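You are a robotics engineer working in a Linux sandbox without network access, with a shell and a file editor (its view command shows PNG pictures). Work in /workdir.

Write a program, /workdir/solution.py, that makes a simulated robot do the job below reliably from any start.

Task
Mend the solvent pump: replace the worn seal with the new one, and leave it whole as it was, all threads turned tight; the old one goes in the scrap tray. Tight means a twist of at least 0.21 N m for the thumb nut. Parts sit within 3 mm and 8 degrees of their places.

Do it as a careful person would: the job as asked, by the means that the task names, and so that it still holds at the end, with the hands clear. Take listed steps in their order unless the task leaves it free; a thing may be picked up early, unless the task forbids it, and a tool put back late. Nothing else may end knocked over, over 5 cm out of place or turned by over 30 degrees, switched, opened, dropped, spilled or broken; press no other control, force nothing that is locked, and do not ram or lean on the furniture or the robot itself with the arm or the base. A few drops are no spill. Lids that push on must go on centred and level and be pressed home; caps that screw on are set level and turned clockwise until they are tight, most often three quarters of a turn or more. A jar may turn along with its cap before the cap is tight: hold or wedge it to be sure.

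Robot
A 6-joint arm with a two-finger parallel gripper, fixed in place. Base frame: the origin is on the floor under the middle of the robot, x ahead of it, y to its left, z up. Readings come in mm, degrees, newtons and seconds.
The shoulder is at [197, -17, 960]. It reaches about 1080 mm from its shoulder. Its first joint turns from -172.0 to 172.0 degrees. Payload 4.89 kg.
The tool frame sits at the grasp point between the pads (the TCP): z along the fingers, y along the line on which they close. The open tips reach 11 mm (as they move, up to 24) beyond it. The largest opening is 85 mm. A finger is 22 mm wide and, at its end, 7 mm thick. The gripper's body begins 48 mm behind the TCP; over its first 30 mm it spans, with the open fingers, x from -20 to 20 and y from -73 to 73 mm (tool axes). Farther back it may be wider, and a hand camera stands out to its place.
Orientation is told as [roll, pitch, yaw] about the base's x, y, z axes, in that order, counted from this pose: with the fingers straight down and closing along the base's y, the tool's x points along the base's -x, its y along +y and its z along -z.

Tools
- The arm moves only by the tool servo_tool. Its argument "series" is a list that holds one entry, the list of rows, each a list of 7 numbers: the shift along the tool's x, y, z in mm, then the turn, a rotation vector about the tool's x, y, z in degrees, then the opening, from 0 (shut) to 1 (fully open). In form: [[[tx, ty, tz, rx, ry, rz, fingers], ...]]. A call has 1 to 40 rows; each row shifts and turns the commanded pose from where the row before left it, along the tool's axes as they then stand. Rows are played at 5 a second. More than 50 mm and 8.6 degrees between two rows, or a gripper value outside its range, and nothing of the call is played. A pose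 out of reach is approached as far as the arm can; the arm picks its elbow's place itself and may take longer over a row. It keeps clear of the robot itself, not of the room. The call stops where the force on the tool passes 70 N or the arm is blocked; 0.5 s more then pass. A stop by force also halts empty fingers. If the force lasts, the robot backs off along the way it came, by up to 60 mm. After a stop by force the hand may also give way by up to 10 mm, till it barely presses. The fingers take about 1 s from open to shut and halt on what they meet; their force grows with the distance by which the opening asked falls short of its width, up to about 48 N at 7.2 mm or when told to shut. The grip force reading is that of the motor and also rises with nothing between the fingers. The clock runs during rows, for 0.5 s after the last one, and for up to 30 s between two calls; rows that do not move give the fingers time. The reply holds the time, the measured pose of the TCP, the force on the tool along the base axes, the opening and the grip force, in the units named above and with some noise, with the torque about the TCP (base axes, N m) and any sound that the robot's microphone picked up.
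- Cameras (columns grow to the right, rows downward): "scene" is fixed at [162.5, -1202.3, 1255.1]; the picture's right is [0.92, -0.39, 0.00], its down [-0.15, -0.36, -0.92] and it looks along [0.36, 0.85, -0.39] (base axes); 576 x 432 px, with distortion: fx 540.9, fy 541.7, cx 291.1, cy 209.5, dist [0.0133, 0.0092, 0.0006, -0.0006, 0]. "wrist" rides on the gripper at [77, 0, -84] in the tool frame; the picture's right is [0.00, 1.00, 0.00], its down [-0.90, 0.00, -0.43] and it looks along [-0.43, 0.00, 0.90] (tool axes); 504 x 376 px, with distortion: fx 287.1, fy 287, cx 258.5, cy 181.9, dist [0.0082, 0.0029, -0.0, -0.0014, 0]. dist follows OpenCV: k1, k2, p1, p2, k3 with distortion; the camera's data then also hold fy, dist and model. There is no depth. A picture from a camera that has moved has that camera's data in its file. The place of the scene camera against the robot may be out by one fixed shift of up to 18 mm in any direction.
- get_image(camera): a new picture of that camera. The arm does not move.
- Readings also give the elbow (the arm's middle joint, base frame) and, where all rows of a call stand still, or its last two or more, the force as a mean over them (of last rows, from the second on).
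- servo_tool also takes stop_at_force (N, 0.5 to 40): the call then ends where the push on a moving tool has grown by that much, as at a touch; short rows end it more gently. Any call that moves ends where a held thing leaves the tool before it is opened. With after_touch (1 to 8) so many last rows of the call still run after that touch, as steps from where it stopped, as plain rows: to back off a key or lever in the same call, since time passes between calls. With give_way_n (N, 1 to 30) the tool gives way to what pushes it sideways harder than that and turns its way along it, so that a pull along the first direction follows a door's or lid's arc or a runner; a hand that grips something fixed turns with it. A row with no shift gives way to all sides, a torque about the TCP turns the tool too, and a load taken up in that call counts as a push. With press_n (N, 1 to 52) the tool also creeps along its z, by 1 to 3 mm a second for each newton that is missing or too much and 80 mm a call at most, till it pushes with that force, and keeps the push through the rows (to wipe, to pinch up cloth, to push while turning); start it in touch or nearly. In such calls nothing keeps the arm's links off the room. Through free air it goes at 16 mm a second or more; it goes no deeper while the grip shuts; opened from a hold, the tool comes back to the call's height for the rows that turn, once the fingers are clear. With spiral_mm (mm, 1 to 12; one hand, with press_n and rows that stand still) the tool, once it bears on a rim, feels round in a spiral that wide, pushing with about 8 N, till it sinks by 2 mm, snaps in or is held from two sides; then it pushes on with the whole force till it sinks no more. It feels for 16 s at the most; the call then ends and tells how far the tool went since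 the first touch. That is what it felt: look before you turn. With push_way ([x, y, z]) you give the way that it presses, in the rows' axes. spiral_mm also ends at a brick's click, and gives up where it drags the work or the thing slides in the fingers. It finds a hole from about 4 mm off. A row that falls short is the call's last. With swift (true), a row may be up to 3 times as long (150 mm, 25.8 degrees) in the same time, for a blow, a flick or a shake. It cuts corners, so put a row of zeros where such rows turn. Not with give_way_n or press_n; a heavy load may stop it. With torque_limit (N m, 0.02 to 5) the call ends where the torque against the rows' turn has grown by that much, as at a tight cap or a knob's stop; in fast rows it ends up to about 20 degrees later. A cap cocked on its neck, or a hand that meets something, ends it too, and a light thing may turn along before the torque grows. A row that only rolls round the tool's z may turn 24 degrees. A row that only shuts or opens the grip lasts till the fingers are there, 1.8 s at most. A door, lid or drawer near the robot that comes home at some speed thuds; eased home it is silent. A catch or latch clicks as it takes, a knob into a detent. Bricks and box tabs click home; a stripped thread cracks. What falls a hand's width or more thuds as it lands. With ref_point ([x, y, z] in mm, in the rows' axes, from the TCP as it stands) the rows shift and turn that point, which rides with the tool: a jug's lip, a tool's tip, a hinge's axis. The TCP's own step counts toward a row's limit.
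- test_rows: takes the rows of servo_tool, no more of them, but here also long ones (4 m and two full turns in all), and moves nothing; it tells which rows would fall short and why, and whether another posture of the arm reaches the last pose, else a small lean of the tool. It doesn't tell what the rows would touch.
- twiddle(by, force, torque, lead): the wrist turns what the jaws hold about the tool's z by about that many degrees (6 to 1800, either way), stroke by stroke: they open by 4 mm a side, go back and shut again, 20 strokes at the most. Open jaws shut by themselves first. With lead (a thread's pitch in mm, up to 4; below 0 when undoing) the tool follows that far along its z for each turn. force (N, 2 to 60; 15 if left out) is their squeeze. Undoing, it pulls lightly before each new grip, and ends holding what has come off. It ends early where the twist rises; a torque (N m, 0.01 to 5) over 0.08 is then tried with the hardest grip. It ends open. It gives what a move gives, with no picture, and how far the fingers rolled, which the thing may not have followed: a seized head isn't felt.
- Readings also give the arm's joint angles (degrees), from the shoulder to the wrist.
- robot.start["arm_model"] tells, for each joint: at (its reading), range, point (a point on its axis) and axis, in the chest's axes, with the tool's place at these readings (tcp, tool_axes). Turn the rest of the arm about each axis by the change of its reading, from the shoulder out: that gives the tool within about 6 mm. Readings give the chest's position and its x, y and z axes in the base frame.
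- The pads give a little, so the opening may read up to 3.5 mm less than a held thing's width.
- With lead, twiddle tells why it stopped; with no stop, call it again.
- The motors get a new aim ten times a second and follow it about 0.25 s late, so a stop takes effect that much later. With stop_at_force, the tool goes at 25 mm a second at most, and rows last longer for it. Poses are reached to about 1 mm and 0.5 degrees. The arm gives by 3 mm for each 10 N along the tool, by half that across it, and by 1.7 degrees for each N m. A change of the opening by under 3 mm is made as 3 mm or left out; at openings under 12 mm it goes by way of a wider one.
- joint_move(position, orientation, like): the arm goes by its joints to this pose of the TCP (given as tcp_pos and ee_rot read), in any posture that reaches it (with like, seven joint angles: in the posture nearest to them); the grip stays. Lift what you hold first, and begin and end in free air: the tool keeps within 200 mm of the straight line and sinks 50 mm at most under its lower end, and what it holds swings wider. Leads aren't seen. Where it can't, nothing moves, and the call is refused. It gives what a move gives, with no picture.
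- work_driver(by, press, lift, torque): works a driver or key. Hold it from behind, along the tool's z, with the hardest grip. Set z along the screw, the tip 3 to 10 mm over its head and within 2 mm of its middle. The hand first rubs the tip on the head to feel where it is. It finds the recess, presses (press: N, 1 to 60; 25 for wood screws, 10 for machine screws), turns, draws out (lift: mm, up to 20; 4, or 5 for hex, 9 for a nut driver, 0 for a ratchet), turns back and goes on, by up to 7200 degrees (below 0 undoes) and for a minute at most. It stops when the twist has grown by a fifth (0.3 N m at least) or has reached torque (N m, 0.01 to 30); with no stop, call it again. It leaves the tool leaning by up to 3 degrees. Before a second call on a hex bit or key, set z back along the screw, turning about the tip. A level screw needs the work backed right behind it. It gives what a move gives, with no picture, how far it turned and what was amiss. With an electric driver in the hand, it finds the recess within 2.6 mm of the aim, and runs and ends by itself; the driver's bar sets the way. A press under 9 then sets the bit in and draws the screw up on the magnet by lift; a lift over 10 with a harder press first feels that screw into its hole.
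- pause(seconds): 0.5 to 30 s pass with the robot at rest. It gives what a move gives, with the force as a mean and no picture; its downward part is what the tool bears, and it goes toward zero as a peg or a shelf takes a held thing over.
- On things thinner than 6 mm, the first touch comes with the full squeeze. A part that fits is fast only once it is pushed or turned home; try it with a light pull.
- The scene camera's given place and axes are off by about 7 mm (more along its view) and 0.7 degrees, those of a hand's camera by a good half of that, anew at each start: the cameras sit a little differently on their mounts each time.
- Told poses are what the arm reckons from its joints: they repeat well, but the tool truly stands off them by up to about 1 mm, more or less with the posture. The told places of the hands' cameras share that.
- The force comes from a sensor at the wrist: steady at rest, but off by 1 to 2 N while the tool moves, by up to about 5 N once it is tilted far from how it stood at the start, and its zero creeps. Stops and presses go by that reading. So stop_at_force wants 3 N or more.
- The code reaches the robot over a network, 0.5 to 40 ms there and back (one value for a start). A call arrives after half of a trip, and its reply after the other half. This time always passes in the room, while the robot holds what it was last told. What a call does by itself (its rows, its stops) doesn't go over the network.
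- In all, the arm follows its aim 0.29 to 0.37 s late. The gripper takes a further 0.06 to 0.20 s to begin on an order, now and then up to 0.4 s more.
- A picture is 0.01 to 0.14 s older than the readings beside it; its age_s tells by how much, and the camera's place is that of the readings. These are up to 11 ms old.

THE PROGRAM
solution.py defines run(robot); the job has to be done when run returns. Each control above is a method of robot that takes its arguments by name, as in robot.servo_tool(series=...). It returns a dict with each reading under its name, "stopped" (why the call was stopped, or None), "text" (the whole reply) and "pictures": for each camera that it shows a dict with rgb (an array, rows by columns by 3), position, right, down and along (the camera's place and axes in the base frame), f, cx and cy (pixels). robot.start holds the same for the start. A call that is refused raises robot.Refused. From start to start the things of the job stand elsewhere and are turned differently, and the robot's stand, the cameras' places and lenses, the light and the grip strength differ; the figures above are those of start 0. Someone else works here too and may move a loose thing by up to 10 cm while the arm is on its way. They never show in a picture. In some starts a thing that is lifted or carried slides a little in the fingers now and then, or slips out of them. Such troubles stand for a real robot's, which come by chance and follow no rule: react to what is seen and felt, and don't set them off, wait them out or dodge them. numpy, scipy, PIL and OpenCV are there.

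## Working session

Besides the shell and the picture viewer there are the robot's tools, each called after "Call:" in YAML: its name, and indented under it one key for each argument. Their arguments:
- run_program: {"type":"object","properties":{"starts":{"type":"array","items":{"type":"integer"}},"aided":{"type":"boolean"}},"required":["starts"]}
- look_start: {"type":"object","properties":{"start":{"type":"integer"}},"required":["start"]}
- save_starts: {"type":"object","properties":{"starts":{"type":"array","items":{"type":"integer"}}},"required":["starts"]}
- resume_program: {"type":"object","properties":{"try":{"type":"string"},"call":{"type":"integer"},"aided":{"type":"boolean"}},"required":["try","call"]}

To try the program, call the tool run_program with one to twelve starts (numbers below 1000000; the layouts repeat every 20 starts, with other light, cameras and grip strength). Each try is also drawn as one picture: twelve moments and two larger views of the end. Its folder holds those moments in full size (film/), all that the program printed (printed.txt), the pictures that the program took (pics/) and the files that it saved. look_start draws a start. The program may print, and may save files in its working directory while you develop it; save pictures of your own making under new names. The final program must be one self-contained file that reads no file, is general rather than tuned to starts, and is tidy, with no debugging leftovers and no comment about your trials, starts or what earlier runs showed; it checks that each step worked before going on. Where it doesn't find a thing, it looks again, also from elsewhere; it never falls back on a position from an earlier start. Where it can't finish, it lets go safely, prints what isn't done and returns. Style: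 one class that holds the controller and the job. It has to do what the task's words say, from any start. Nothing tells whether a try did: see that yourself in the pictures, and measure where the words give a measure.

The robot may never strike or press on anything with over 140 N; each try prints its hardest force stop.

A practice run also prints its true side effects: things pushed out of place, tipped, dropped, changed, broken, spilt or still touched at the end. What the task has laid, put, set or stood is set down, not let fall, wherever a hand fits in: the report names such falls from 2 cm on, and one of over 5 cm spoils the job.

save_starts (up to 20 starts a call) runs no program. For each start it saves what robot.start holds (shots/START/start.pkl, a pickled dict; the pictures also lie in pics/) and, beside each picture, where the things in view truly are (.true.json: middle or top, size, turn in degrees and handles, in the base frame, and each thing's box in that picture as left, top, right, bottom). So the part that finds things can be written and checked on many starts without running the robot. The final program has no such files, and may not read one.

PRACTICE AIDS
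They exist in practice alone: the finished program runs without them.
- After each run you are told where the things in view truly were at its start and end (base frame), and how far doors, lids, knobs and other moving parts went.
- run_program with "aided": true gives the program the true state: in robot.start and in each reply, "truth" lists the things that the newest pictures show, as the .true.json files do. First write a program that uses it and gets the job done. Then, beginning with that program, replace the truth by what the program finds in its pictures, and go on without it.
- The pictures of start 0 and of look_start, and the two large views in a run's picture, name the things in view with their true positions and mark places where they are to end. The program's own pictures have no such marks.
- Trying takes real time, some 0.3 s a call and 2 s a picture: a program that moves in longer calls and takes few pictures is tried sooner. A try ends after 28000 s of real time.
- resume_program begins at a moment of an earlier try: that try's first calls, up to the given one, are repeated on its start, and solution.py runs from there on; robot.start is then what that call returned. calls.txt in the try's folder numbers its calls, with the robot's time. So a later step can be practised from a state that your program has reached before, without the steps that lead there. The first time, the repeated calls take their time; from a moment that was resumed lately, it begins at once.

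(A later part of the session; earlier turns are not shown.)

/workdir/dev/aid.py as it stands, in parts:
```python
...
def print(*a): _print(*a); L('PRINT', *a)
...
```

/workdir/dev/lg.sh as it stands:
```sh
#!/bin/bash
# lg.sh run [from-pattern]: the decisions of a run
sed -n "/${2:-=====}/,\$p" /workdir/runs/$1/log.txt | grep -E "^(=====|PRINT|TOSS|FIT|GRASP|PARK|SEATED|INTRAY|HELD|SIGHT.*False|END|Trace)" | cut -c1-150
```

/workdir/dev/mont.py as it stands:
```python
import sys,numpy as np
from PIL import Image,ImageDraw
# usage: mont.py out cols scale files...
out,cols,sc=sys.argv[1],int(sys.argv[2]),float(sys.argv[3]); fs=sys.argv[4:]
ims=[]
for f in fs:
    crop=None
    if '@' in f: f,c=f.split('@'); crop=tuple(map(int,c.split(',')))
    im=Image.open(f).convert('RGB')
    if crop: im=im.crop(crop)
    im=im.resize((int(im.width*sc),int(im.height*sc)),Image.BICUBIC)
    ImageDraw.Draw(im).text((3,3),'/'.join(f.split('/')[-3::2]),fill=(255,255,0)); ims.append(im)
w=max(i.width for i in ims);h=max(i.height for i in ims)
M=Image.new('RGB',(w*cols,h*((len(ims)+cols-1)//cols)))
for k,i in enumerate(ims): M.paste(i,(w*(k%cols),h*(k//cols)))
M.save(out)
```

```bash
cd /workdir; grep -n -B14 -A6 "slipped" runs/021_start311/log.txt | cut -c1-260 | head -60
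```

```text
44-#37 servo 1  t 76.5 [415.4, -347.7, 883.7] [-0.1, 0.3, 105.9] j6 -166.0 F [-0.8, 1.0, -4.8] Tz 0.02 gap 27.2 19.5 
45-#38 servo 18  t 81.6 [415.5, -347.2, 883.8] [0.3, 0.2, 134.1] j6 166.0 F [-0.2, -0.7, -0.5] Tz 0.01 gap 40.5 0.0 
46-#39 servo 18  t 86.2 [415.0, -347.2, 884.8] [-0.1, 0.1, 105.9] j6 -166.0 F [0.2, -1.1, -12.1] Tz 0.03 gap 27.2 19.6 
47-#40 servo 1  t 87.1 [415.1, -347.2, 884.8] [-0.1, 0.1, 105.9] j6 -165.9 F [-1.0, 1.1, -1.7] Tz 0.03 gap 27.2 19.4 
48-#41 servo 18  t 91.7 [415.0, -347.4, 885.1] [0.2, 0.3, 134.0] j6 166.1 F [-0.5, 0.3, -0.3] Tz -0.01 gap 40.5 0.1 
49-#42 servo 18  t 96.4 [415.3, -347.4, 886.1] [-0.1, 0.0, 106.1] j6 -166.1 F [0.7, -1.3, -12.2] Tz 0.02 gap 27.2 19.7 
50-#43 servo 1  t 97.2 [415.3, -347.4, 886.1] [-0.1, 0.0, 106.1] j6 -166.1 F [-0.7, 0.8, -1.9] Tz 0.03 gap 27.2 19.9 
51-#44 servo 18  t 101.9 [415.3, -347.6, 885.2] [0.1, 0.2, 133.8] j6 166.2 F [0.1, -0.3, -0.8] Tz 0.0 gap 40.5 0.0 
52-#45 servo 18  t 106.5 [415.2, -347.0, 890.2] [-0.2, 0.3, 105.9] j6 -166.0 F [0.5, -0.4, -1.6] Tz -0.01 gap 27.2 19.4 
53-#46 servo 1  t 107.4 [415.2, -346.9, 890.1] [-0.2, 0.3, 105.9] j6 -165.9 F [0.5, -0.32, -1.47] Tz 0.0 gap 27.2 19.0 
54-PARK right thumb nut [120.0, -90.0, 0.0] 90 0
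55-#47 servo 5 {'stop_at_force': 20} t 109.7 [415.3, -346.8, 906.2] [-0.2, 0.3, 105.9] j6 -165.9 F [0.4, 0.0, -1.3] Tz -0.01 gap 27.2 19.7 
56-CARRY right thumb nut to [120, -89, 56] [148, 148, 148, 128, 103, 78, 53, 30, 30, 30, 30, 30, 30]
57-#48 servo 14  t 111.4 [434.2, -407.1, 836.4] [0.0, 0.2, 98.6] j6 -160.0 F [-0.3, -0.2, -0.4] Tz 0.0 gap 22.4 0.1 stopped in row 7: the held thing left the tool; the commanded pose is now the measured one heard: thud
58:PRINT Setback: the right thumb nut slipped out of the fingers.
59-#49 servo 4  t 112.9 [434.8, -407.1, 935.2] [0.0, 0.0, 98.6] j6 -160.0 F [-0.7, -0.2, -0.5] Tz -0.02 gap 22.4 0.1  heard: thud, thud, thud
60-#50 servo 14  t 116.3 [455.1, -300.0, 1079.9] [0.2, 0.1, -0.2] j6 -52.7 F [0.1, -0.3, -0.5] Tz 0.01 gap 84.8 0.1 
61-#51 PIC new_seal[511, -234, 746]y77t0 pump_head[415, -300, 831]y-90t0 clamp_bar[415, -300, 846]y-90t0 thumb_nut[415, -253, 860]y-90t0 thumb_nut[-486, 538, 14]y92t93 scrap_tray[522, -586, 752]y-101t0
62-#52 servo 6  t 118.2 [385.3, -347.1, 935.1] [0.2, 0.1, -0.1] j6 -63.1 F [0.2, -0.7, 0.1] Tz 0.01 gap 84.8 0.0 
63-#53 PIC new_seal[511, -234, 746]y77t0 pump_head[415, -300, 831]y-90t0 clamp_bar[415, -300, 846]y-90t0 thumb_nut[415, -253, 860]y-90t0 thumb_nut[-486, 538, 14]y92t93 scrap_tray[522, -586, 752]y-101t0
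64-#54 servo 13  t 121.6 [415.4, -316.4, 935.2] [-0.1, -0.1, -89.8] j6 31.8 F [0.5, -0.2, -0.3] Tz -0.01 gap 84.8 0.1 
```

```bash
cd /workdir; grep -n -B9 -A1 "fell short" runs/021_start307/log.txt | cut -c1-260 | head -24; grep -n -B9 -A1 "fell short" runs/021_start308/log.txt | cut -c1-260 | head -24
```

```text
205-#172 PIC new_seal[771, -245, 746]y120t0 pump_head[615, -300, 831]y-90t0 clamp_bar[615, -300, 846]y-90t0 thumb_nut[675, -251, 747]y-18t0 thumb_nut[686, -159, 747]y75t0 scrap_tray[773, -481, 752]y-107t0
206-FIT left thumb nut reach 40 ('R', [60.5, 48.9, 0.0], 'tilt', 0, 'match', 0.83) true tilt 0 err 1.1
207-GRASP left thumb nut off [-10.0, -0.0, 17.0] yaw -124 lean 0 w 27.4 cost 21.1 room -6.4
208-#173 servo 4  t 395.1 [696.3, -238.2, 935.4] [-0.1, 0.0, -148.9] j6 116.9 F [0.7, 0.0, -0.3] Tz 0.0 gap 34.0 0.0 
209-#174 servo 5  t 396.7 [680.9, -243.2, 935.5] [0.0, 0.1, -124.1] j6 91.1 F [0.6, 0.5, -0.4] Tz 0.0 gap 34.0 0.0 
210-#175 servo 4  t 398.1 [680.9, -242.7, 817.8] [0.0, 0.1, -124.2] j6 91.2 F [0.2, -0.8, 0.2] Tz 0.01 gap 34.0 0.1 
211-#176 servo 2  t 399.1 [681.4, -242.9, 808.8] [-0.7, -0.3, -124.2] j6 91.4 F [-3.0, 3.5, 30.1] Tz -0.03 gap 35.6 5.9 
212-#177 servo 2  t 400.1 [681.1, -242.4, 808.5] [-0.4, -0.2, -124.0] j6 91.2 F [-6.8, 5.2, 41.8] Tz -0.15 gap 36.4 9.6 
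213-#178 servo 2  t 401.1 [681.5, -242.7, 808.5] [-0.5, -0.2, -124.0] j6 91.1 F [-6.4, 6.6, 44.1] Tz -0.15 gap 36.4 9.5 
214:PRINT Setback: the hand fell short of its aim.
215-#179 servo 5  t 402.7 [678.9, -242.0, 929.5] [0.8, 0.4, -123.9] j6 90.7 F [0.1, 0.3, 0.0] Tz 0.0 gap 34.0 0.1 
--
242-#204 PIC new_seal[771, -245, 746]y120t0 pump_head[615, -300, 831]y-90t0 clamp_bar[615, -300, 846]y-90t0 thumb_nut[675, -251, 747]y-18t0 thumb_nut[686, -159, 747]y75t0 scrap_tray[773, -481, 752]y-107t0
243-FIT left thumb nut reach 40 ('R', [60.4, 48.8, 0.0], 'tilt', 0, 'match', 0.82) true tilt 0 err 1.1
244-GRASP left thumb nut off [0.0, 0.0, 17.0] yaw -32 lean 0 w 27.4 cost 1.1 room -10.1
245-#205 servo 4  t 452.1 [696.6, -238.5, 935.5] [-0.1, 0.1, -148.9] j6 116.9 F [0.3, 0.0, -0.2] Tz -0.01 gap 41.6 0.0 
246-#206 servo 16  t 455.9 [675.6, -251.1, 935.6] [-0.1, 0.0, -32.4] j6 -1.4 F [0.3, 0.2, 0.0] Tz 0.0 gap 41.6 0.1 
247-#207 servo 4  t 457.3 [675.9, -251.0, 817.6] [-0.1, 0.0, -32.4] j6 -1.3 F [0.1, -0.2, 0.3] Tz 0.01 gap 41.6 0.1 
248-#208 servo 2  t 458.4 [674.2, -254.2, 804.2] [-1.2, 0.0, -32.5] j6 -1.1 F [-9.3, -5.1, 20.1] Tz 0.02 gap 44.4 7.8 
249-#209 servo 2  t 459.4 [674.1, -254.5, 803.6] [-0.7, -0.1, -32.0] j6 -1.9 F [-9.4, -9.2, 24.6] Tz 0.09 gap 45.2 10.7 
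250-#210 servo 2  t 460.4 [677.9, -248.6, 792.6] [1.0, -0.2, -32.1] j6 -1.7 F [5.6, -1.7, 5.4] Tz 0.13 gap 43.2 0.2 
251:PRINT Setback: the hand fell short of its aim.
252-#211 servo 5  t 462.6 [676.0, -247.5, 931.1] [0.0, 0.2, -32.2] j6 -1.4 F [0.0, -0.1, -0.5] Tz -0.01 gap 41.2 0.2 
--
149-#125 PIC new_seal[686, -66, 746]y-109t0 pump_head[565, -350, 831]y-90t0 clamp_bar[565, -350, 846]y-90t0 thumb_nut[781, -592, 747]y-62t180 thumb_nut[685, -260, 747]y77t0 scrap_tray[622, -590, 752]y-123t0
150-#126 servo 16  t 307.1 [720.9, -521.2, 1030.0] [0.1, -0.3, -163.0] j6 115.6 F [-0.2, 0.1, 0.0] Tz 0.0 gap 85.1 0.1 
151-#127 PIC new_seal[686, -66, 746]y-109t0 pump_head[565, -350, 831]y-90t0 clamp_bar[565, -350, 846]y-90t0 thumb_nut[781, -592, 747]y-62t180 thumb_nut[685, -260, 747]y77t0 scrap_tray[622, -590, 752]y-123t0
152-FIT left thumb nut reach 40 ('R', [215.4, -242.0, 15.0], 'tilt', 180, 'match', 0.76) true tilt 180 err 0.6
153-GRASP left thumb nut off [0.0, 0.0, 20.9] yaw -1 lean 0 w 27.4 cost 180.3 room 16.3
154-#128 servo 22  t 317.9 [736.0, -556.1, 935.6] [0.2, 0.0, -0.9] j6 -47.4 F [-0.2, 0.2, 0.2] Tz 0.02 gap 41.6 0.1 
155-#129 servo 5  t 319.4 [769.0, -583.1, 843.9] [-0.1, -0.3, -1.0] j6 -46.9 F [-0.2, 0.2, -0.1] Tz 0.0 gap 41.6 0.1 
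156-#130 servo 2  t 320.3 [771.2, -585.0, 834.3] [-0.2, -0.5, -1.0] j6 -46.9 F [-0.3, 0.3, 0.0] Tz 0.0 gap 41.6 0.0 
157-#131 servo 2  t 321.2 [772.7, -585.9, 830.0] [-0.4, -0.7, -1.0] j6 -46.9 F [-0.6, 0.3, -0.1] Tz 0.01 gap 41.6 0.0 
158:PRINT Setback: the hand fell short of its aim.
159-#132 servo 4  t 322.7 [735.5, -554.3, 935.3] [-0.1, 0.2, -1.0] j6 -47.2 F [-0.1, 0.3, -0.2] Tz -0.01 gap 41.6 0.1 
--
178-#149 PIC new_seal[686, -66, 746]y-109t0 pump_head[565, -350, 831]y-90t0 clamp_bar[565, -350, 846]y-90t0 thumb_nut[781, -592, 747]y-62t180 thumb_nut[685, -260, 747]y77t0 scrap_tray[622, -590, 752]y-123t0
179-#150 servo 16  t 355.6 [721.1, -520.6, 1030.2] [0.0, -0.2, -162.2] j6 114.9 F [-0.7, 0.0, -0.5] Tz 0.0 gap 85.1 0.0 
180-#151 PIC new_seal[686, -66, 746]y-109t0 pump_head[565, -350, 831]y-90t0 clamp_bar[565, -350, 846]y-90t0 thumb_nut[781, -592, 747]y-62t180 thumb_nut[685, -260, 747]y77t0 scrap_tray[622, -590, 752]y-123t0
181-FIT left thumb nut reach 40 ('R', [215.4, -242.1, 15.0], 'tilt', 180, 'match', 0.77) true tilt 180 err 0.5
182-GRASP left thumb nut off [0.0, 0.0, 20.9] yaw -22 lean 0 w 27.4 cost 181.1 room 9.7
183-#152 servo 19  t 365.2 [736.8, -554.8, 934.6] [-0.1, 0.1, -21.7] j6 -26.4 F [-0.5, 0.1, -0.1] Tz 0.02 gap 41.2 0.0 
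184-#153 servo 5  t 366.7 [769.6, -582.4, 842.3] [-0.2, -0.1, -21.8] j6 -26.0 F [-0.1, -0.2, -0.2] Tz 0.0 gap 40.9 0.1 
185-#154 servo 2  t 367.6 [772.1, -584.1, 834.2] [-0.3, -0.5, -21.7] j6 -26.0 F [-0.7, -0.1, 0.1] Tz -0.02 gap 41.2 0.0 
186-#155 servo 2  t 368.4 [773.9, -586.6, 825.4] [-0.3, -0.9, -21.7] j6 -26.0 F [-0.3, -0.2, -0.2] Tz -0.01 gap 41.2 0.0 
187:PRINT Setback: the hand fell short of its aim.
188-#156 servo 5  t 370.1 [735.8, -554.3, 934.8] [-0.1, -0.2, -21.7] j6 -26.4 F [-0.3, 0.1, -0.3] Tz 0.0 gap 41.2 0.1 
--
```

```bash
cd /workdir; for s in 302 304; do echo "#### $s"; dev/lg.sh 021_start$s | head -48; done
```

```text
#### 302
===== measure_pump 
===== survey 
===== take_off right thumb nut
PARK right thumb nut [120.0, -90.0, 0.0] 450 0
TOSS right thumb nut [12.6, -108.7, 105.9]
PRINT Setback: let go for practice.
SEATED right thumb nut False
FIT right thumb nut reach 220 ('R', [-2.6, -319.9, 15.0], 'tilt', 180, 'match', 0.73) true tilt 180 err 1.0
FIT right thumb nut reach 40 ('f', [-2.3, -319.8, 15.3], 'tilt', 178, 'match', 0.65) true tilt 180 err 1.1
GRASP right thumb nut off [-10.0, -0.0, 20.1] yaw -173 lean -45 w 27.7 cost 166.8 room 26.0
PARK right thumb nut [40.0, -160.0, 0.0] 570 35
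TOSS right thumb nut [-9.3, -320.6, 61.8]
PRINT Setback: let go for practice.
SEATED right thumb nut False
FIT right thumb nut reach 220 ('R', [-19.3, -314.3, 0.0], 'tilt', 0, 'match', 0.95) true tilt 0 err 0.9
FIT right thumb nut reach 40 ('R', [-19.1, -314.5, -0.0], 'tilt', 0, 'match', 0.97) true tilt 0 err 1.0
GRASP right thumb nut off [0.0, -0.0, 17.0] yaw -2 lean 0 w 27.4 cost 0.1 room 46.2
PARK right thumb nut [110.0, -110.0, 0.0] 360 0
===== take_off left thumb nut
PARK left thumb nut [70.0, 140.0, 0.0] 480 0
===== take_off clamp bar
PARK clamp bar [40.0, -180.0, 0.0] 690 0
===== take_off pump head
PARK pump head [40.0, 220.0, 0.0] 630 0
TOSS pump head [50.4, 110.4, 100.4]
PRINT Setback: let go for practice.
SEATED pump head False
FIT pump head reach 220 None true tilt 0 err None
FIT pump head reach 220 None true tilt 0 err None
FIT pump head reach 220 None true tilt 0 err None
FIT pump head reach 220 None true tilt 0 err None
FIT pump head reach 220 None true tilt 0 err None
FIT pump head reach 220 None true tilt 0 err None
PRINT Setback: the pump head is nowhere to be seen.
SEATED pump head False
FIT pump head reach 220 None true tilt 0 err None
FIT pump head reach 220 None true tilt 0 err None
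FIT pump head reach 220 None true tilt 0 err None
FIT pump head reach 220 None true tilt 0 err None
FIT pump head reach 220 None true tilt 0 err None
FIT pump head reach 220 None true tilt 0 err None
PRINT Setback: the pump head is nowhere to be seen.
SEATED pump head False
FIT pump head reach 220 None true tilt 0 err None
FIT pump head reach 220 None true tilt 0 err None
FIT pump head reach 220 None true tilt 0 err None
FIT pump head reach 220 None true tilt 0 err None
FIT pump head reach 220 None true tilt 0 err None
#### 304
===== measure_pump 
===== survey 
===== take_off right thumb nut
PARK right thumb nut [110.0, -90.0, 0.0] 120 0
===== take_off left thumb nut
PARK left thumb nut [150.0, 90.0, 0.0] 120 0
TOSS left thumb nut [135.9, 83.7, 57.8]
PRINT Setback: let go for practice.
SEATED left thumb nut False
FIT left thumb nut reach 220 ('R', [99.5, 75.9, -0.0], 'tilt', 0, 'match', 0.99) true tilt 0 err 1.3
FIT left thumb nut reach 40 ('R', [99.1, 76.1, -0.0], 'tilt', 0, 'match', 0.96) true tilt 0 err 1.1
GRASP left thumb nut off [0.0, 0.0, 17.0] yaw -48 lean 0 w 27.4 cost 1.6 room 6.3
PRINT Setback: the fingers did not close on the left thumb nut.
SEATED left thumb nut False
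FIT left thumb nut reach 220 ('R', [172.7, 20.2, -0.0], 'tilt', 0, 'match', 0.97) true tilt 0 err 1.5
FIT left thumb nut reach 40 ('R', [172.6, 20.2, -0.0], 'tilt', 0, 'match', 0.98) true tilt 0 err 1.4
GRASP left thumb nut off [-0.0, 0.0, 17.0] yaw 3 lean 0 w 27.4 cost 0.1 room 36.3
PARK left thumb nut [180.0, -0.0, 0.0] 0 0
===== take_off clamp bar
PARK clamp bar [150.0, 140.0, 0.0] 270 0
TOSS clamp bar [103.3, 98.1, 95.4]
PRINT Setback: let go for practice.
SEATED clamp bar False
FIT clamp bar reach 220 None true tilt 0 err None
FIT clamp bar reach 220 None true tilt 0 err None
FIT clamp bar reach 220 None true tilt 0 err None
FIT clamp bar reach 220 None true tilt 0 err None
FIT clamp bar reach 220 None true tilt 0 err None
FIT clamp bar reach 220 None true tilt 0 err None
PRINT Setback: the clamp bar is nowhere to be seen.
SEATED clamp bar False
FIT clamp bar reach 220 None true tilt 0 err None
FIT clamp bar reach 220 None true tilt 0 err None
FIT clamp bar reach 220 None true tilt 0 err None
FIT clamp bar reach 220 None true tilt 0 err None
FIT clamp bar reach 220 None true tilt 0 err None
FIT clamp bar reach 220 None true tilt 0 err None
PRINT Setback: the clamp bar is nowhere to be seen.
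SEATED clamp bar False
FIT clamp bar reach 220 None true tilt 0 err None
FIT clamp bar reach 220 None true tilt 0 err None
FIT clamp bar reach 220 None true tilt 0 err None
FIT clamp bar reach 220 None true tilt 0 err None
FIT clamp bar reach 220 None true tilt 0 err None
FIT clamp bar reach 220 None true tilt 0 err None
PRINT Setback: the clamp bar is nowhere to be seen.
SEATED clamp bar False
FIT clamp bar reach 220 None true tilt 0 err None
```

```bash
cd /workdir; cat dev/replay.py dev/data.py dev/show.py; for s in 309 300; do echo "#### $s"; dev/lg.sh 021_start$s | grep -v "reach 220 None" | grep -v "^SEATED" | cut -c1-130 | tail -62; done
```

```text
"""replay.py RUNPREFIXES... [-p part] [-k near|wide]: runs best_fit again on the recorded pictures"""
import os; os.environ['OMP_NUM_THREADS']='1'; os.environ['OPENBLAS_NUM_THREADS']='1'
import sys,time; sys.path.insert(0,'/workdir/dev')
from data import *; import src; from src import *
from multiprocessing import Pool
args=sys.argv[1:]; opt={}
while len(args)>1 and args[-2][0]=='-': opt[args[-2]]=args[-1]; args=args[:-2]
def cases():
    for a in args:
        for d in sorted(glob.glob(f'/workdir/runs/{a}*')):
            seen=set()
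            for l in open(d+'/fits.jsonl'):
                f=json.loads(l); f['run']=os.path.basename(d); f['key']='near' if f['reach']<100 else 'wide'
                k=(f['name'],f['key'],tuple(np.round(np.array(f['around'])[:2]/30)),f['t'] and (f['t']['tilt'],f['t']['centre'][2]))
                if k in seen or opt.get('-p','') not in f['name'] or opt.get('-k',f['key'])!=f['key']: continue
                seen.add(k); yield f
def one(f):
    J=[job_at(f['run'],n) for n in f['pics']]; m=J[0][0]; views=[j[1] for j in J]
    for p in (*m.parts,m.tray): s=f['state'][p.name]; p.place,p.frame,p.on_pump=np.array(s[0]),np.array(s[1]),s[2]
    part=[p for p in m.parts if p.name==f['name']][0]; part.frame=np.array(f['prior'])
    it=iter(views); m.look_from=lambda *a: next(it)
    allf=[]; old=src.merit
    def spy(p,fit): allf.append(fit); return old(p,fit)
    src.merit=spy; t0=time.time()
    m.best_fit(part,np.array(f['around']),f['reach'],f['height'],0.3); src.merit=old
    allf.sort(key=lambda x:-old(part,x)); t=f['t']
    if t and np.linalg.norm(np.subtract(t['centre'],f['around'])[:2])>f['reach']*1.4: t=None
    def d(x):
        e=np.linalg.norm(x.place+x.frame@up(31 if 'head' in part.name else part.height/2)-t['centre']) if t else 999
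        return f"{'R' if x.resting else 'f'} s{x.likeness:.2f} m{x.match:.2f} e{e:<3.0f} t{tilt_of(x.frame):<3.0f}",e,tilt_of(x.frame)
    bad=''
    if t:
        b=allf and d(allf[0]); dt=b and abs(b[2]-t['tilt'])
        if b and not part.sided: dt=min(dt,abs(180-b[2]-t['tilt']))
        bad='BAD' if not allf or b[1]>(4 if f['key']=='near' else 15) or (f['key']=='near' and dt>8) else 'ok '
    return f"{bad or 'neg'} {f['run'][1:3]}.{f['run'][9:]}:{f['pics'][0]} {f['name'][-8:]} {f['key']} "+(f"z{t['centre'][2]-740:<3.0f} t{t['tilt']:<3d}" if t else '')+f" {time.time()-t0:.0f}s | "+' | '.join(d(x)[0] for x in allf[:2])
if __name__=='__main__':
    with Pool(2) as P:
        for r in P.imap(one,list(cases())): print(r,flush=True)
import json,glob,numpy as np
from PIL import Image
def load(f):
    d=json.load(open(f[:-4]+'.json')); d['rgb']=np.array(Image.open(f).convert('RGB')); return d
def survey(i):
    d=f'/workdir/runs/{"009" if i<10 else "010"}_start{i}'
    T={}
    for t in json.load(open(d+'/truth.json')): T.setdefault(t['name'],t)
    return load(d+'/pics/000_scene.png'),[load(f) for f in sorted(glob.glob(d+'/pics/*wrist.png'))[1:]],T
def meta(run):
    return {m['n']:m for m in map(json.loads,open(f'/workdir/runs/{run}/meta.jsonl'))}
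def shot_file(run,n):
    fs=[f for f in sorted(glob.glob(f'/workdir/runs/{run}/pics/*.png'),key=lambda f:int(f.split('/')[-1].split('_')[0])) if not f.split('/')[-1].startswith('000')]
    return fs[list(meta(run)).index(n)]
def shot(run,n): return load(shot_file(run,n))
def job_at(run,n):
    """a PumpMender in the state of picture n, and the view"""
    import pickle,src,types
    i=int(run.split('start')[1])%20; M=meta(run)[n]
    m=src.PumpMender(types.SimpleNamespace(start=pickle.load(open(f'/workdir/shots/{i}/start.pkl','rb'))))
    m.origin,m.heading,m.mount=np.array(M['origin']),M['heading'],np.array(M['mount'])
    m.now=dict(m.now,tcp_pos=M['tcp'],ee_rot=M['rot'],finger_gap=M['gap'])
    return m,src.remounted(src.make_view(shot(run,n)),m.mount),M
import sys; sys.path.insert(0,'/workdir/dev')
from data import *
# usage: s.py run:n ... -> /tmp/a.png montage
import subprocess
fs=[]
for a in sys.argv[3:]:
    crop=''
    if '@' in a: a,crop=a.split('@'); crop='@'+crop
    r,n=a.split(':'); fs.append(shot_file(r,int(n))+crop)
subprocess.run(['python','/workdir/dev/mont.py','/tmp/a.png',sys.argv[1],sys.argv[2],*fs])
#### 309
FIT right thumb nut reach 40 ('R', [113.2, 100.2, 13.7], 'tilt', 90, 'match', 0.84) true tilt 90 err 1.4
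GRASP right thumb nut off [0.0, 2.5, 17.0] yaw -30 lean 0 w 15.0 cost 91.0 room 22.6
PARK right thumb nut [110.0, 90.0, 0.0] 330 0
FIT right thumb nut reach 220 ('R', [112.7, 100.3, 13.7], 'tilt', 90, 'match', 0.85) true tilt 90 err 1.2
FIT right thumb nut reach 40 ('R', [113.0, 100.1, 13.7], 'tilt', 90, 'match', 0.81) true tilt 90 err 1.2
GRASP right thumb nut off [0.0, 2.5, 17.0] yaw -30 lean 0 w 15.0 cost 91.0 room 22.6
PARK right thumb nut [110.0, 90.0, 0.0] 330 0
FIT right thumb nut reach 220 ('R', [115.7, 98.4, 13.7], 'tilt', 90, 'match', 0.81) true tilt 90 err 1.3
FIT right thumb nut reach 40 ('R', [115.8, 98.3, 13.7], 'tilt', 90, 'match', 0.85) true tilt 90 err 1.1
GRASP right thumb nut off [0.0, 2.5, 17.0] yaw -30 lean 0 w 15.0 cost 91.0 room 20.6
PARK right thumb nut [110.0, 90.0, 0.0] 330 0
FIT right thumb nut reach 220 ('f', [89.9, 113.6, 14.4], 'tilt', 90, 'match', 0.82) true tilt 90 err 1.4
FIT right thumb nut reach 40 ('R', [89.6, 113.7, 13.7], 'tilt', 90, 'match', 0.85) true tilt 90 err 1.2
GRASP right thumb nut off [0.0, 0.0, 17.0] yaw -120 lean 0 w 27.4 cost 94.0 room 16.7
PARK right thumb nut [120.0, 100.0, 0.0] 270 35
FIT right thumb nut reach 220 ('R', [120.8, 112.5, 0.0], 'tilt', 0, 'match', 1.0) true tilt 0 err 1.5
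FIT right thumb nut reach 40 ('R', [120.7, 112.5, 0.0], 'tilt', 0, 'match', 0.98) true tilt 0 err 1.5
GRASP right thumb nut off [0.0, 0.0, 17.0] yaw -1 lean 0 w 27.4 cost 0.0 room 27.9
TOSS right thumb nut [15.9, -47.3, 174.6]
PRINT Setback: let go for practice.
FIT right thumb nut reach 220 ('f', [115.8, -120.7, 16.2], 'tilt', 172, 'match', 0.77) true tilt 180 err 2.6
FIT right thumb nut reach 40 ('R', [115.3, -121.6, 15.0], 'tilt', 180, 'match', 0.66) true tilt 180 err 1.8
GRASP right thumb nut off [-10.0, -0.0, 20.8] yaw -137 lean -45 w 27.4 cost 164.8 room 5.5
PARK right thumb nut [120.0, 90.0, 0.0] 270 35
FIT right thumb nut reach 220 ('R', [121.8, 102.6, 13.7], 'tilt', 90, 'match', 0.82) true tilt 90 err 1.3
FIT right thumb nut reach 40 ('R', [121.9, 102.9, 13.7], 'tilt', 90, 'match', 0.9) true tilt 90 err 1.4
GRASP right thumb nut off [-0.0, 2.5, 17.0] yaw -1 lean 0 w 15.0 cost 90.0 room 10.1
PARK right thumb nut [110.0, 90.0, 0.0] 330 0
FIT right thumb nut reach 220 ('R', [115.3, 99.5, 13.7], 'tilt', 90, 'match', 0.83) true tilt 90 err 0.9
FIT right thumb nut reach 40 ('R', [115.4, 99.3, 13.7], 'tilt', 90, 'match', 0.85) true tilt 90 err 0.8
GRASP right thumb nut off [-0.0, 2.5, 17.0] yaw -30 lean 0 w 15.0 cost 91.0 room 21.7
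PARK right thumb nut [110.0, 90.0, 0.0] 330 0
FIT right thumb nut reach 220 ('R', [115.6, 99.2, 13.7], 'tilt', 90, 'match', 0.81) true tilt 90 err 1.7
FIT right thumb nut reach 40 ('R', [115.5, 99.0, 13.7], 'tilt', 90, 'match', 0.85) true tilt 90 err 1.5
GRASP right thumb nut off [-0.0, 2.5, 17.0] yaw -30 lean 0 w 15.0 cost 91.0 room 21.3
PARK right thumb nut [110.0, 90.0, 0.0] 330 0
FIT right thumb nut reach 220 ('R', [115.3, 98.9, 13.7], 'tilt', 90, 'match', 0.79) true tilt 90 err 1.3
FIT right thumb nut reach 40 ('R', [115.4, 98.5, 13.7], 'tilt', 90, 'match', 0.82) true tilt 90 err 1.0
GRASP right thumb nut off [-0.0, 2.5, 17.0] yaw -30 lean 0 w 15.0 cost 91.0 room 20.7
PARK right thumb nut [110.0, 90.0, 0.0] 330 0
FIT right thumb nut reach 220 ('R', [115.1, 99.6, 13.7], 'tilt', 90, 'match', 0.82) true tilt 90 err 0.9
FIT right thumb nut reach 40 ('R', [115.4, 99.0, 13.7], 'tilt', 90, 'match', 0.84) true tilt 90 err 0.6
GRASP right thumb nut off [-0.0, 2.5, 17.0] yaw -31 lean 0 w 15.0 cost 91.0 room 21.5
PARK right thumb nut [110.0, 90.0, 0.0] 330 0
PRINT Setback: the right thumb nut will not stand upright.
FIT right thumb nut reach 220 ('R', [117.5, 97.8, 13.7], 'tilt', 90, 'match', 0.81) true tilt 90 err 1.3
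FIT right thumb nut reach 40 ('R', [117.4, 97.3, 13.7], 'tilt', 90, 'match', 0.85) true tilt 90 err 0.8
GRASP right thumb nut off [0.0, 2.5, 17.0] yaw -31 lean 0 w 15.0 cost 91.0 room 19.8
PARK right thumb nut [110.0, 90.0, 0.0] 330 0
FIT right thumb nut reach 220 ('R', [114.2, 99.6, 13.7], 'tilt', 90, 'match', 0.76) true tilt 90 err 1.0
FIT right thumb nut reach 40 ('R', [114.3, 99.4, 13.7], 'tilt', 90, 'match', 0.81) true tilt 90 err 0.8
GRASP right thumb nut off [0.0, 2.5, 17.0] yaw -30 lean 0 w 15.0 cost 91.0 room 21.7
PARK right thumb nut [110.0, 90.0, 0.0] 330 0
PRINT Setback: the right thumb nut slipped out of the fingers.
FIT right thumb nut reach 220 ('R', [91.7, 78.4, 15.0], 'tilt', 180, 'match', 0.82) true tilt 180 err 1.4
FIT right thumb nut reach 40 ('R', [91.6, 78.4, 15.0], 'tilt', 180, 'match', 0.65) true tilt 180 err 1.4
GRASP right thumb nut off [-10.0, 0.0, 20.8] yaw 63 lean -45 w 27.4 cost 162.3 room 14.4
PARK right thumb nut [120.0, 90.0, 0.0] 270 35
PRINT Setback: the right thumb nut slipped out of the fingers.
===== withdraw 
PRINT Not done: put on the right thumb nut; put on the left thumb nut; tighten the right thumb nut; tighten the left thumb nut.
END t 1524.5
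#### 300
FIT pump head reach 40 ('R', [111.2, 88.0, 0.0], 'tilt', 0, 'match', 0.71) true tilt 0 err 1.0
GRASP pump head off [-0.0, -0.0, 20.0] yaw 112 lean 0 w 44.0 cost 0.0 room 14.0
===== put_on clamp bar
GRASP clamp bar off [0.0, 0.0, 20.0] yaw -30 lean 0 w 28.0 cost 0.0 room 51.6
TOSS clamp bar [61.7, 49.0, 160.5]
PRINT Setback: let go for practice.
FIT clamp bar reach 220 ('R', [56.2, 107.9, -0.0], 'tilt', 0, 'match', 0.99) true tilt 0 err 0.8
FIT clamp bar reach 40 ('R', [56.1, 107.9, -0.1], 'tilt', 0, 'match', 0.98) true tilt 0 err 0.8
GRASP clamp bar off [40.0, -0.0, 20.0] yaw -40 lean 0 w 28.0 cost 40.0 room 3.9
PARK clamp bar [40.0, 220.0, 0.0] 360 0
TOSS clamp bar [83.4, 128.6, 76.0]
PRINT Setback: let go for practice.
FIT clamp bar reach 220 ('R', [57.7, 107.6, -0.0], 'tilt', 0, 'match', 0.99) true tilt 0 err 1.7
FIT clamp bar reach 40 ('R', [57.3, 107.4, -0.1], 'tilt', 0, 'match', 0.99) true tilt 0 err 1.2
GRASP clamp bar off [40.0, 0.0, 20.0] yaw -39 lean 0 w 28.0 cost 40.0 room 3.9
PARK clamp bar [40.0, 220.0, 0.0] 360 0
FIT clamp bar reach 220 ('R', [39.6, 220.6, -0.0], 'tilt', 0, 'match', 0.97) true tilt 0 err 1.4
FIT clamp bar reach 40 ('R', [39.4, 220.5, -0.0], 'tilt', 0, 'match', 0.98) true tilt 0 err 1.2
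GRASP clamp bar off [0.0, 0.0, 20.0] yaw -180 lean 0 w 28.0 cost 0.0 room 27.8
TOSS clamp bar [0.8, 60.1, 175.1]
PRINT Setback: let go for practice.
FIT clamp bar reach 220 ('f', [16.3, 130.3, 7.6], 'tilt', 8, 'match', 0.94) true tilt 8 err 2.0
FIT clamp bar reach 40 ('f', [16.2, 130.7, 8.2], 'tilt', 8, 'match', 0.97) true tilt 8 err 1.5
GRASP clamp bar off [0.0, 0.0, 20.0] yaw -160 lean 0 w 28.0 cost 8.2 room 8.7
PARK clamp bar [20.0, 210.0, 0.0] 570 0
FIT clamp bar reach 220 ('R', [21.5, 210.4, -0.0], 'tilt', 0, 'match', 0.99) true tilt 0 err 1.2
FIT clamp bar reach 40 ('R', [21.2, 210.3, -0.0], 'tilt', 0, 'match', 0.96) true tilt 0 err 0.9
GRASP clamp bar off [0.0, 0.0, 20.0] yaw -150 lean 0 w 28.0 cost 0.0 room 27.8
===== put_on right thumb nut
GRASP right thumb nut off [0.0, -0.0, 17.0] yaw 1 lean 0 w 27.5 cost 0.6 room 19.2
===== put_on left thumb nut
GRASP left thumb nut off [0.0, 0.0, 17.0] yaw -4 lean 0 w 27.5 cost 0.7 room 50.0
SIGHT left thumb nut reach 10 False  -24.2 err None
PRINT Setback: the left thumb nut is no longer where it was.
GRASP left thumb nut off [0.0, 0.0, 17.0] yaw 16 lean 0 w 27.4 cost 1.1 room 33.9
SIGHT left thumb nut reach 10 False  -24.2 err None
PRINT Setback: the left thumb nut is no longer where it was.
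GRASP left thumb nut off [0.0, -0.0, 17.0] yaw -24 lean 0 w 27.5 cost 1.4 room 50.0
SIGHT left thumb nut reach 10 False  -24.2 err None
PRINT Setback: the left thumb nut is no longer where it was.
FIT left thumb nut reach 220 ('R', [21.0, -224.8, 13.7], 'tilt', 90, 'match', 0.81) true tilt 90 err 1.3
FIT left thumb nut reach 40 ('R', [21.0, -225.0, 13.7], 'tilt', 90, 'match', 0.77) true tilt 90 err 1.4
GRASP left thumb nut off [0.0, 0.0, 17.4] yaw -21 lean 35 w 27.4 cost 70.7 room 23.3
PARK left thumb nut [10.0, 170.0, 0.0] 390 -45
TOSS left thumb nut [1.9, -217.4, 62.4]
PRINT Setback: let go for practice.
FIT left thumb nut reach 220 ('R', [-20.8, -207.4, 15.0], 'tilt', 180, 'match', 0.72) true tilt 180 err 1.5
FIT left thumb nut reach 40 ('R', [-21.1, -207.3, 15.0], 'tilt', 180, 'match', 0.63) true tilt 180 err 1.2
GRASP left thumb nut off [-10.0, -0.0, 20.8] yaw 13 lean -45 w 27.4 cost 160.6 room 35.0
PARK left thumb nut [40.0, 160.0, 0.0] 360 35
FIT left thumb nut reach 220 ('R', [29.0, 160.5, 13.7], 'tilt', 90, 'match', 0.82) true tilt 90 err 1.6
FIT left thumb nut reach 40 ('R', [28.8, 160.7, 13.7], 'tilt', 90, 'match', 0.81) true tilt 90 err 1.3
GRASP left thumb nut off [0.0, -0.0, 17.0] yaw 0 lean -30 w 27.4 cost 75.0 room 35.4
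PARK left thumb nut [40.0, 160.0, 0.0] 360 35
FIT left thumb nut reach 220 ('R', [36.5, 160.2, -0.0], 'tilt', 0, 'match', 0.9) true tilt 0 err 1.1
FIT left thumb nut reach 40 ('R', [36.3, 160.3, -0.0], 'tilt', 0, 'match', 0.95) true tilt 0 err 1.1
GRASP left thumb nut off [-0.0, 0.0, 17.0] yaw 2 lean 0 w 27.4 cost 0.1 room 27.9
===== tighten right thumb nut
===== tighten left thumb nut
===== withdraw 
PRINT The pump is mended.
END t 2308.1
```

```bash
cd /workdir; python3 - <<'E'
import json
for r,nm in (('021_start302','pump head'),('021_start304','clamp bar'),('021_start300','pump head'),('021_start303','clamp bar')):
    k=0
    for l in open(f'runs/{r}/fits.jsonl'):
        f=json.loads(l)
        if f['name']==nm:
            k+=1
            if k<4 or r[-1] in '03' and k<9: print(r,f['pics'],[round(x) for x in f['around']],f['reach'],f['t'] and (f['t']['centre'],f['t']['tilt']))
E
grep -n -A12 "did not close on the pump head" runs/021_start300/log.txt | cut -c1-200 | head -5; grep -n -B16 "did not close on the pump head" runs/021_start300/log.txt | cut -c1-220
```

```text
021_start302 [179, 181, 183] [566, -340, 740] 220 ([592.0, -396.0, 771.0], 0)
021_start302 [185, 187, 189] [515, -450, 740] 220 ([592.0, -396.0, 771.0], 0)
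021_start302 [191, 193, 195] [646, -291, 740] 220 ([592.0, -396.0, 771.0], 0)
021_start304 [161, 163, 165] [719, -152, 740] 220 ([693.0, -150.0, 746.0], 0)
021_start304 [167, 169, 171] [615, -250, 740] 220 ([693.0, -150.0, 746.0], 0)
021_start304 [173, 175, 177] [745, -90, 740] 220 ([693.0, -150.0, 746.0], 0)
021_start300 [114, 116, 118] [558, -477, 740] 220 ([603.0, -577.0, 762.0], 90)
021_start300 [121, 125, 129] [616, -576, 762] 40 ([603.0, -577.0, 762.0], 90)
021_start300 [219, 221, 223] [646, -319, 762] 220 ([614.0, -323.0, 762.0], 90)
021_start300 [226, 230, 234] [626, -322, 762] 40 ([614.0, -323.0, 762.0], 90)
021_start300 [248, 250, 252] [606, -323, 762] 220 ([629.0, -326.0, 761.0], 90)
021_start300 [254, 256, 258] [516, -400, 740] 220 ([629.0, -326.0, 761.0], 90)
021_start300 [260, 262, 264] [645, -239, 740] 220 ([629.0, -326.0, 761.0], 90)
021_start300 [266, 268, 270] [626, -559, 740] 220 ([629.0, -326.0, 761.0], 90)
021_start303 [233, 235, 237] [186, 683, 740] 220 ([340.0, 752.0, 746.0], 180)
021_start303 [239, 242, 246] [339, 751, 746] 40 ([340.0, 752.0, 746.0], 180)
021_start303 [261, 263, 265] [200, 692, 740] 220 ([195.0, 782.0, 775.0], 152)
021_start303 [267, 269, 271] [187, 682, 740] 220 ([195.0, 782.0, 775.0], 152)
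021_start303 [273, 275, 277] [166, 887, 740] 220 ([195.0, 782.0, 775.0], 152)
021_start303 [279, 281, 283] [378, 647, 740] 220 ([195.0, 782.0, 775.0], 152)
021_start303 [285, 287, 289] [45, 908, 740] 220 ([195.0, 782.0, 775.0], 152)
021_start303 [291, 293, 295] [399, 527, 740] 220 ([195.0, 782.0, 775.0], 152)
294:PRINT Setback: the fingers did not close on the pump head.
295-#241 servo 5  t 568.7 [637.0, -322.6, 934.6] [0.0, 0.1, -88.3] j6 47.4 F [-0.4, 0.0, -0.3] Tz 0.0 gap 54.2 0.1 
296-#242 servo 13  t 572.0 [485.9, -399.5, 934.0] [-0.1, -0.1, 0.0] j6 -56.5 F [0.0, 0.5, 0.7] Tz 0.01 gap 85.0 0.1 
297-#243 PIC new_seal[515, -400, 806]y-165t0 pump_head[629, -326, 761]y91t90 clamp_bar[566, -150, 746]y-30t0 thumb_nut[529, -622, 754]y-111t90 thumb_nut[585, -260, 747]y77t0 scrap_tray[636, -737, 752]
298-#244 servo 13  t 575.4 [516.2, -369.2, 934.0] [0.0, -0.1, -90.1] j6 37.9 F [-1.0, -0.3, 0.3] Tz 0.0 gap 85.0 0.0 
278-#227 servo 4  t 531.3 [619.3, -347.4, 935.3] [-0.1, -0.2, 73.7] j6 -117.3 F [-0.4, 0.2, -0.5] Tz 0.0 gap 85.0 0.1 
279-#228 servo 16  t 535.1 [607.0, -304.4, 935.5] [0.0, -0.1, -41.3] j6 -0.1 F [-0.6, -0.7, 0.1] Tz 0.01 gap 85.0 0.1 
280-#229 servo 4  t 536.6 [606.7, -304.4, 846.7] [0.0, -0.1, -41.3] j6 -0.2 F [-0.6, 0.2, 0.9] Tz 0.02 gap 85.0 0.2 
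281-#230 PIC new_seal[515, -400, 806]y-165t0 pump_head[614, -323, 762]y91t90 clamp_bar[566, -150, 746]y-30t0 thumb_nut[529, -622, 754]y-111t90 thumb_nut[585, -260, 747]y77t0 scrap_tray[636, -737, 752]y-89t0
282-#231 servo 4  t 538.1 [607.2, -304.6, 935.3] [0.0, -0.1, -41.3] j6 -0.2 F [-0.2, -0.3, 0.0] Tz -0.01 gap 85.0 0.0 
283-#232 servo 16  t 542.0 [651.6, -311.2, 934.9] [-0.1, 0.0, -156.4] j6 117.1 F [-0.9, 0.2, 0.4] Tz 0.01 gap 85.0 0.1 
284-#233 servo 4  t 543.5 [651.3, -311.3, 847.2] [-0.1, 0.0, -156.4] j6 117.0 F [-0.5, -0.4, 0.8] Tz 0.0 gap 85.0 0.1 
285-#234 PIC new_seal[515, -400, 806]y-165t0 pump_head[614, -323, 762]y91t90 clamp_bar[566, -150, 746]y-30t0 thumb_nut[529, -622, 754]y-111t90 thumb_nut[585, -260, 747]y77t0 scrap_tray[636, -737, 752]y-89t0
286-FIT pump head reach 40 ('R', [90.4, 76.2, 22.0], 'tilt', 90, 'match', 0.52) true tilt 90 err 23.0
287-GRASP pump head off [-0.0, 11.0, 20.0] yaw -88 lean 0 w 62.0 cost 93.0 room 16.0
288-#235 servo 4  t 557.7 [650.7, -312.0, 934.9] [-0.1, 0.0, -156.4] j6 116.9 F [-0.6, 0.1, -0.1] Tz 0.0 gap 76.3 0.1 
289-#236 servo 10  t 560.4 [637.1, -322.1, 934.9] [0.0, 0.1, -88.2] j6 47.4 F [-0.2, 0.3, 0.3] Tz 0.01 gap 76.3 0.0 
290-#237 servo 3  t 561.6 [637.1, -322.1, 856.4] [0.0, 0.1, -88.3] j6 47.4 F [-0.6, 0.2, 0.6] Tz 0.01 gap 76.3 0.2 
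291-#238 servo 2  t 562.7 [637.2, -322.0, 834.1] [0.0, 0.1, -88.3] j6 47.4 F [-0.7, 0.1, 0.4] Tz 0.01 gap 76.3 0.2 
292-#239 servo 12 {'stop_at_force': 6} t 565.8 [637.1, -321.8, 782.2] [0.0, 0.1, -88.3] j6 47.4 F [-0.3, -0.2, 0.7] Tz 0.01 gap 76.3 0.0 
293-#240 servo 1  t 567.1 [637.1, -322.5, 785.6] [-0.3, -0.1, -88.3] j6 47.5 F [-1.53, 0.01, 6.1] Tz 0.0 gap 55.3 2.7 
294:PRINT Setback: the fingers did not close on the pump head.
```

```bash
cd /workdir; python3 dev/show.py 3 1 021_start302:179 021_start302:181 021_start302:183 021_start304:161 021_start304:163 021_start304:165 021_start300:226 021_start300:230 021_start300:234 021_start303:261 021_start303:263 021_start303:265
```

```text
(no output)
```

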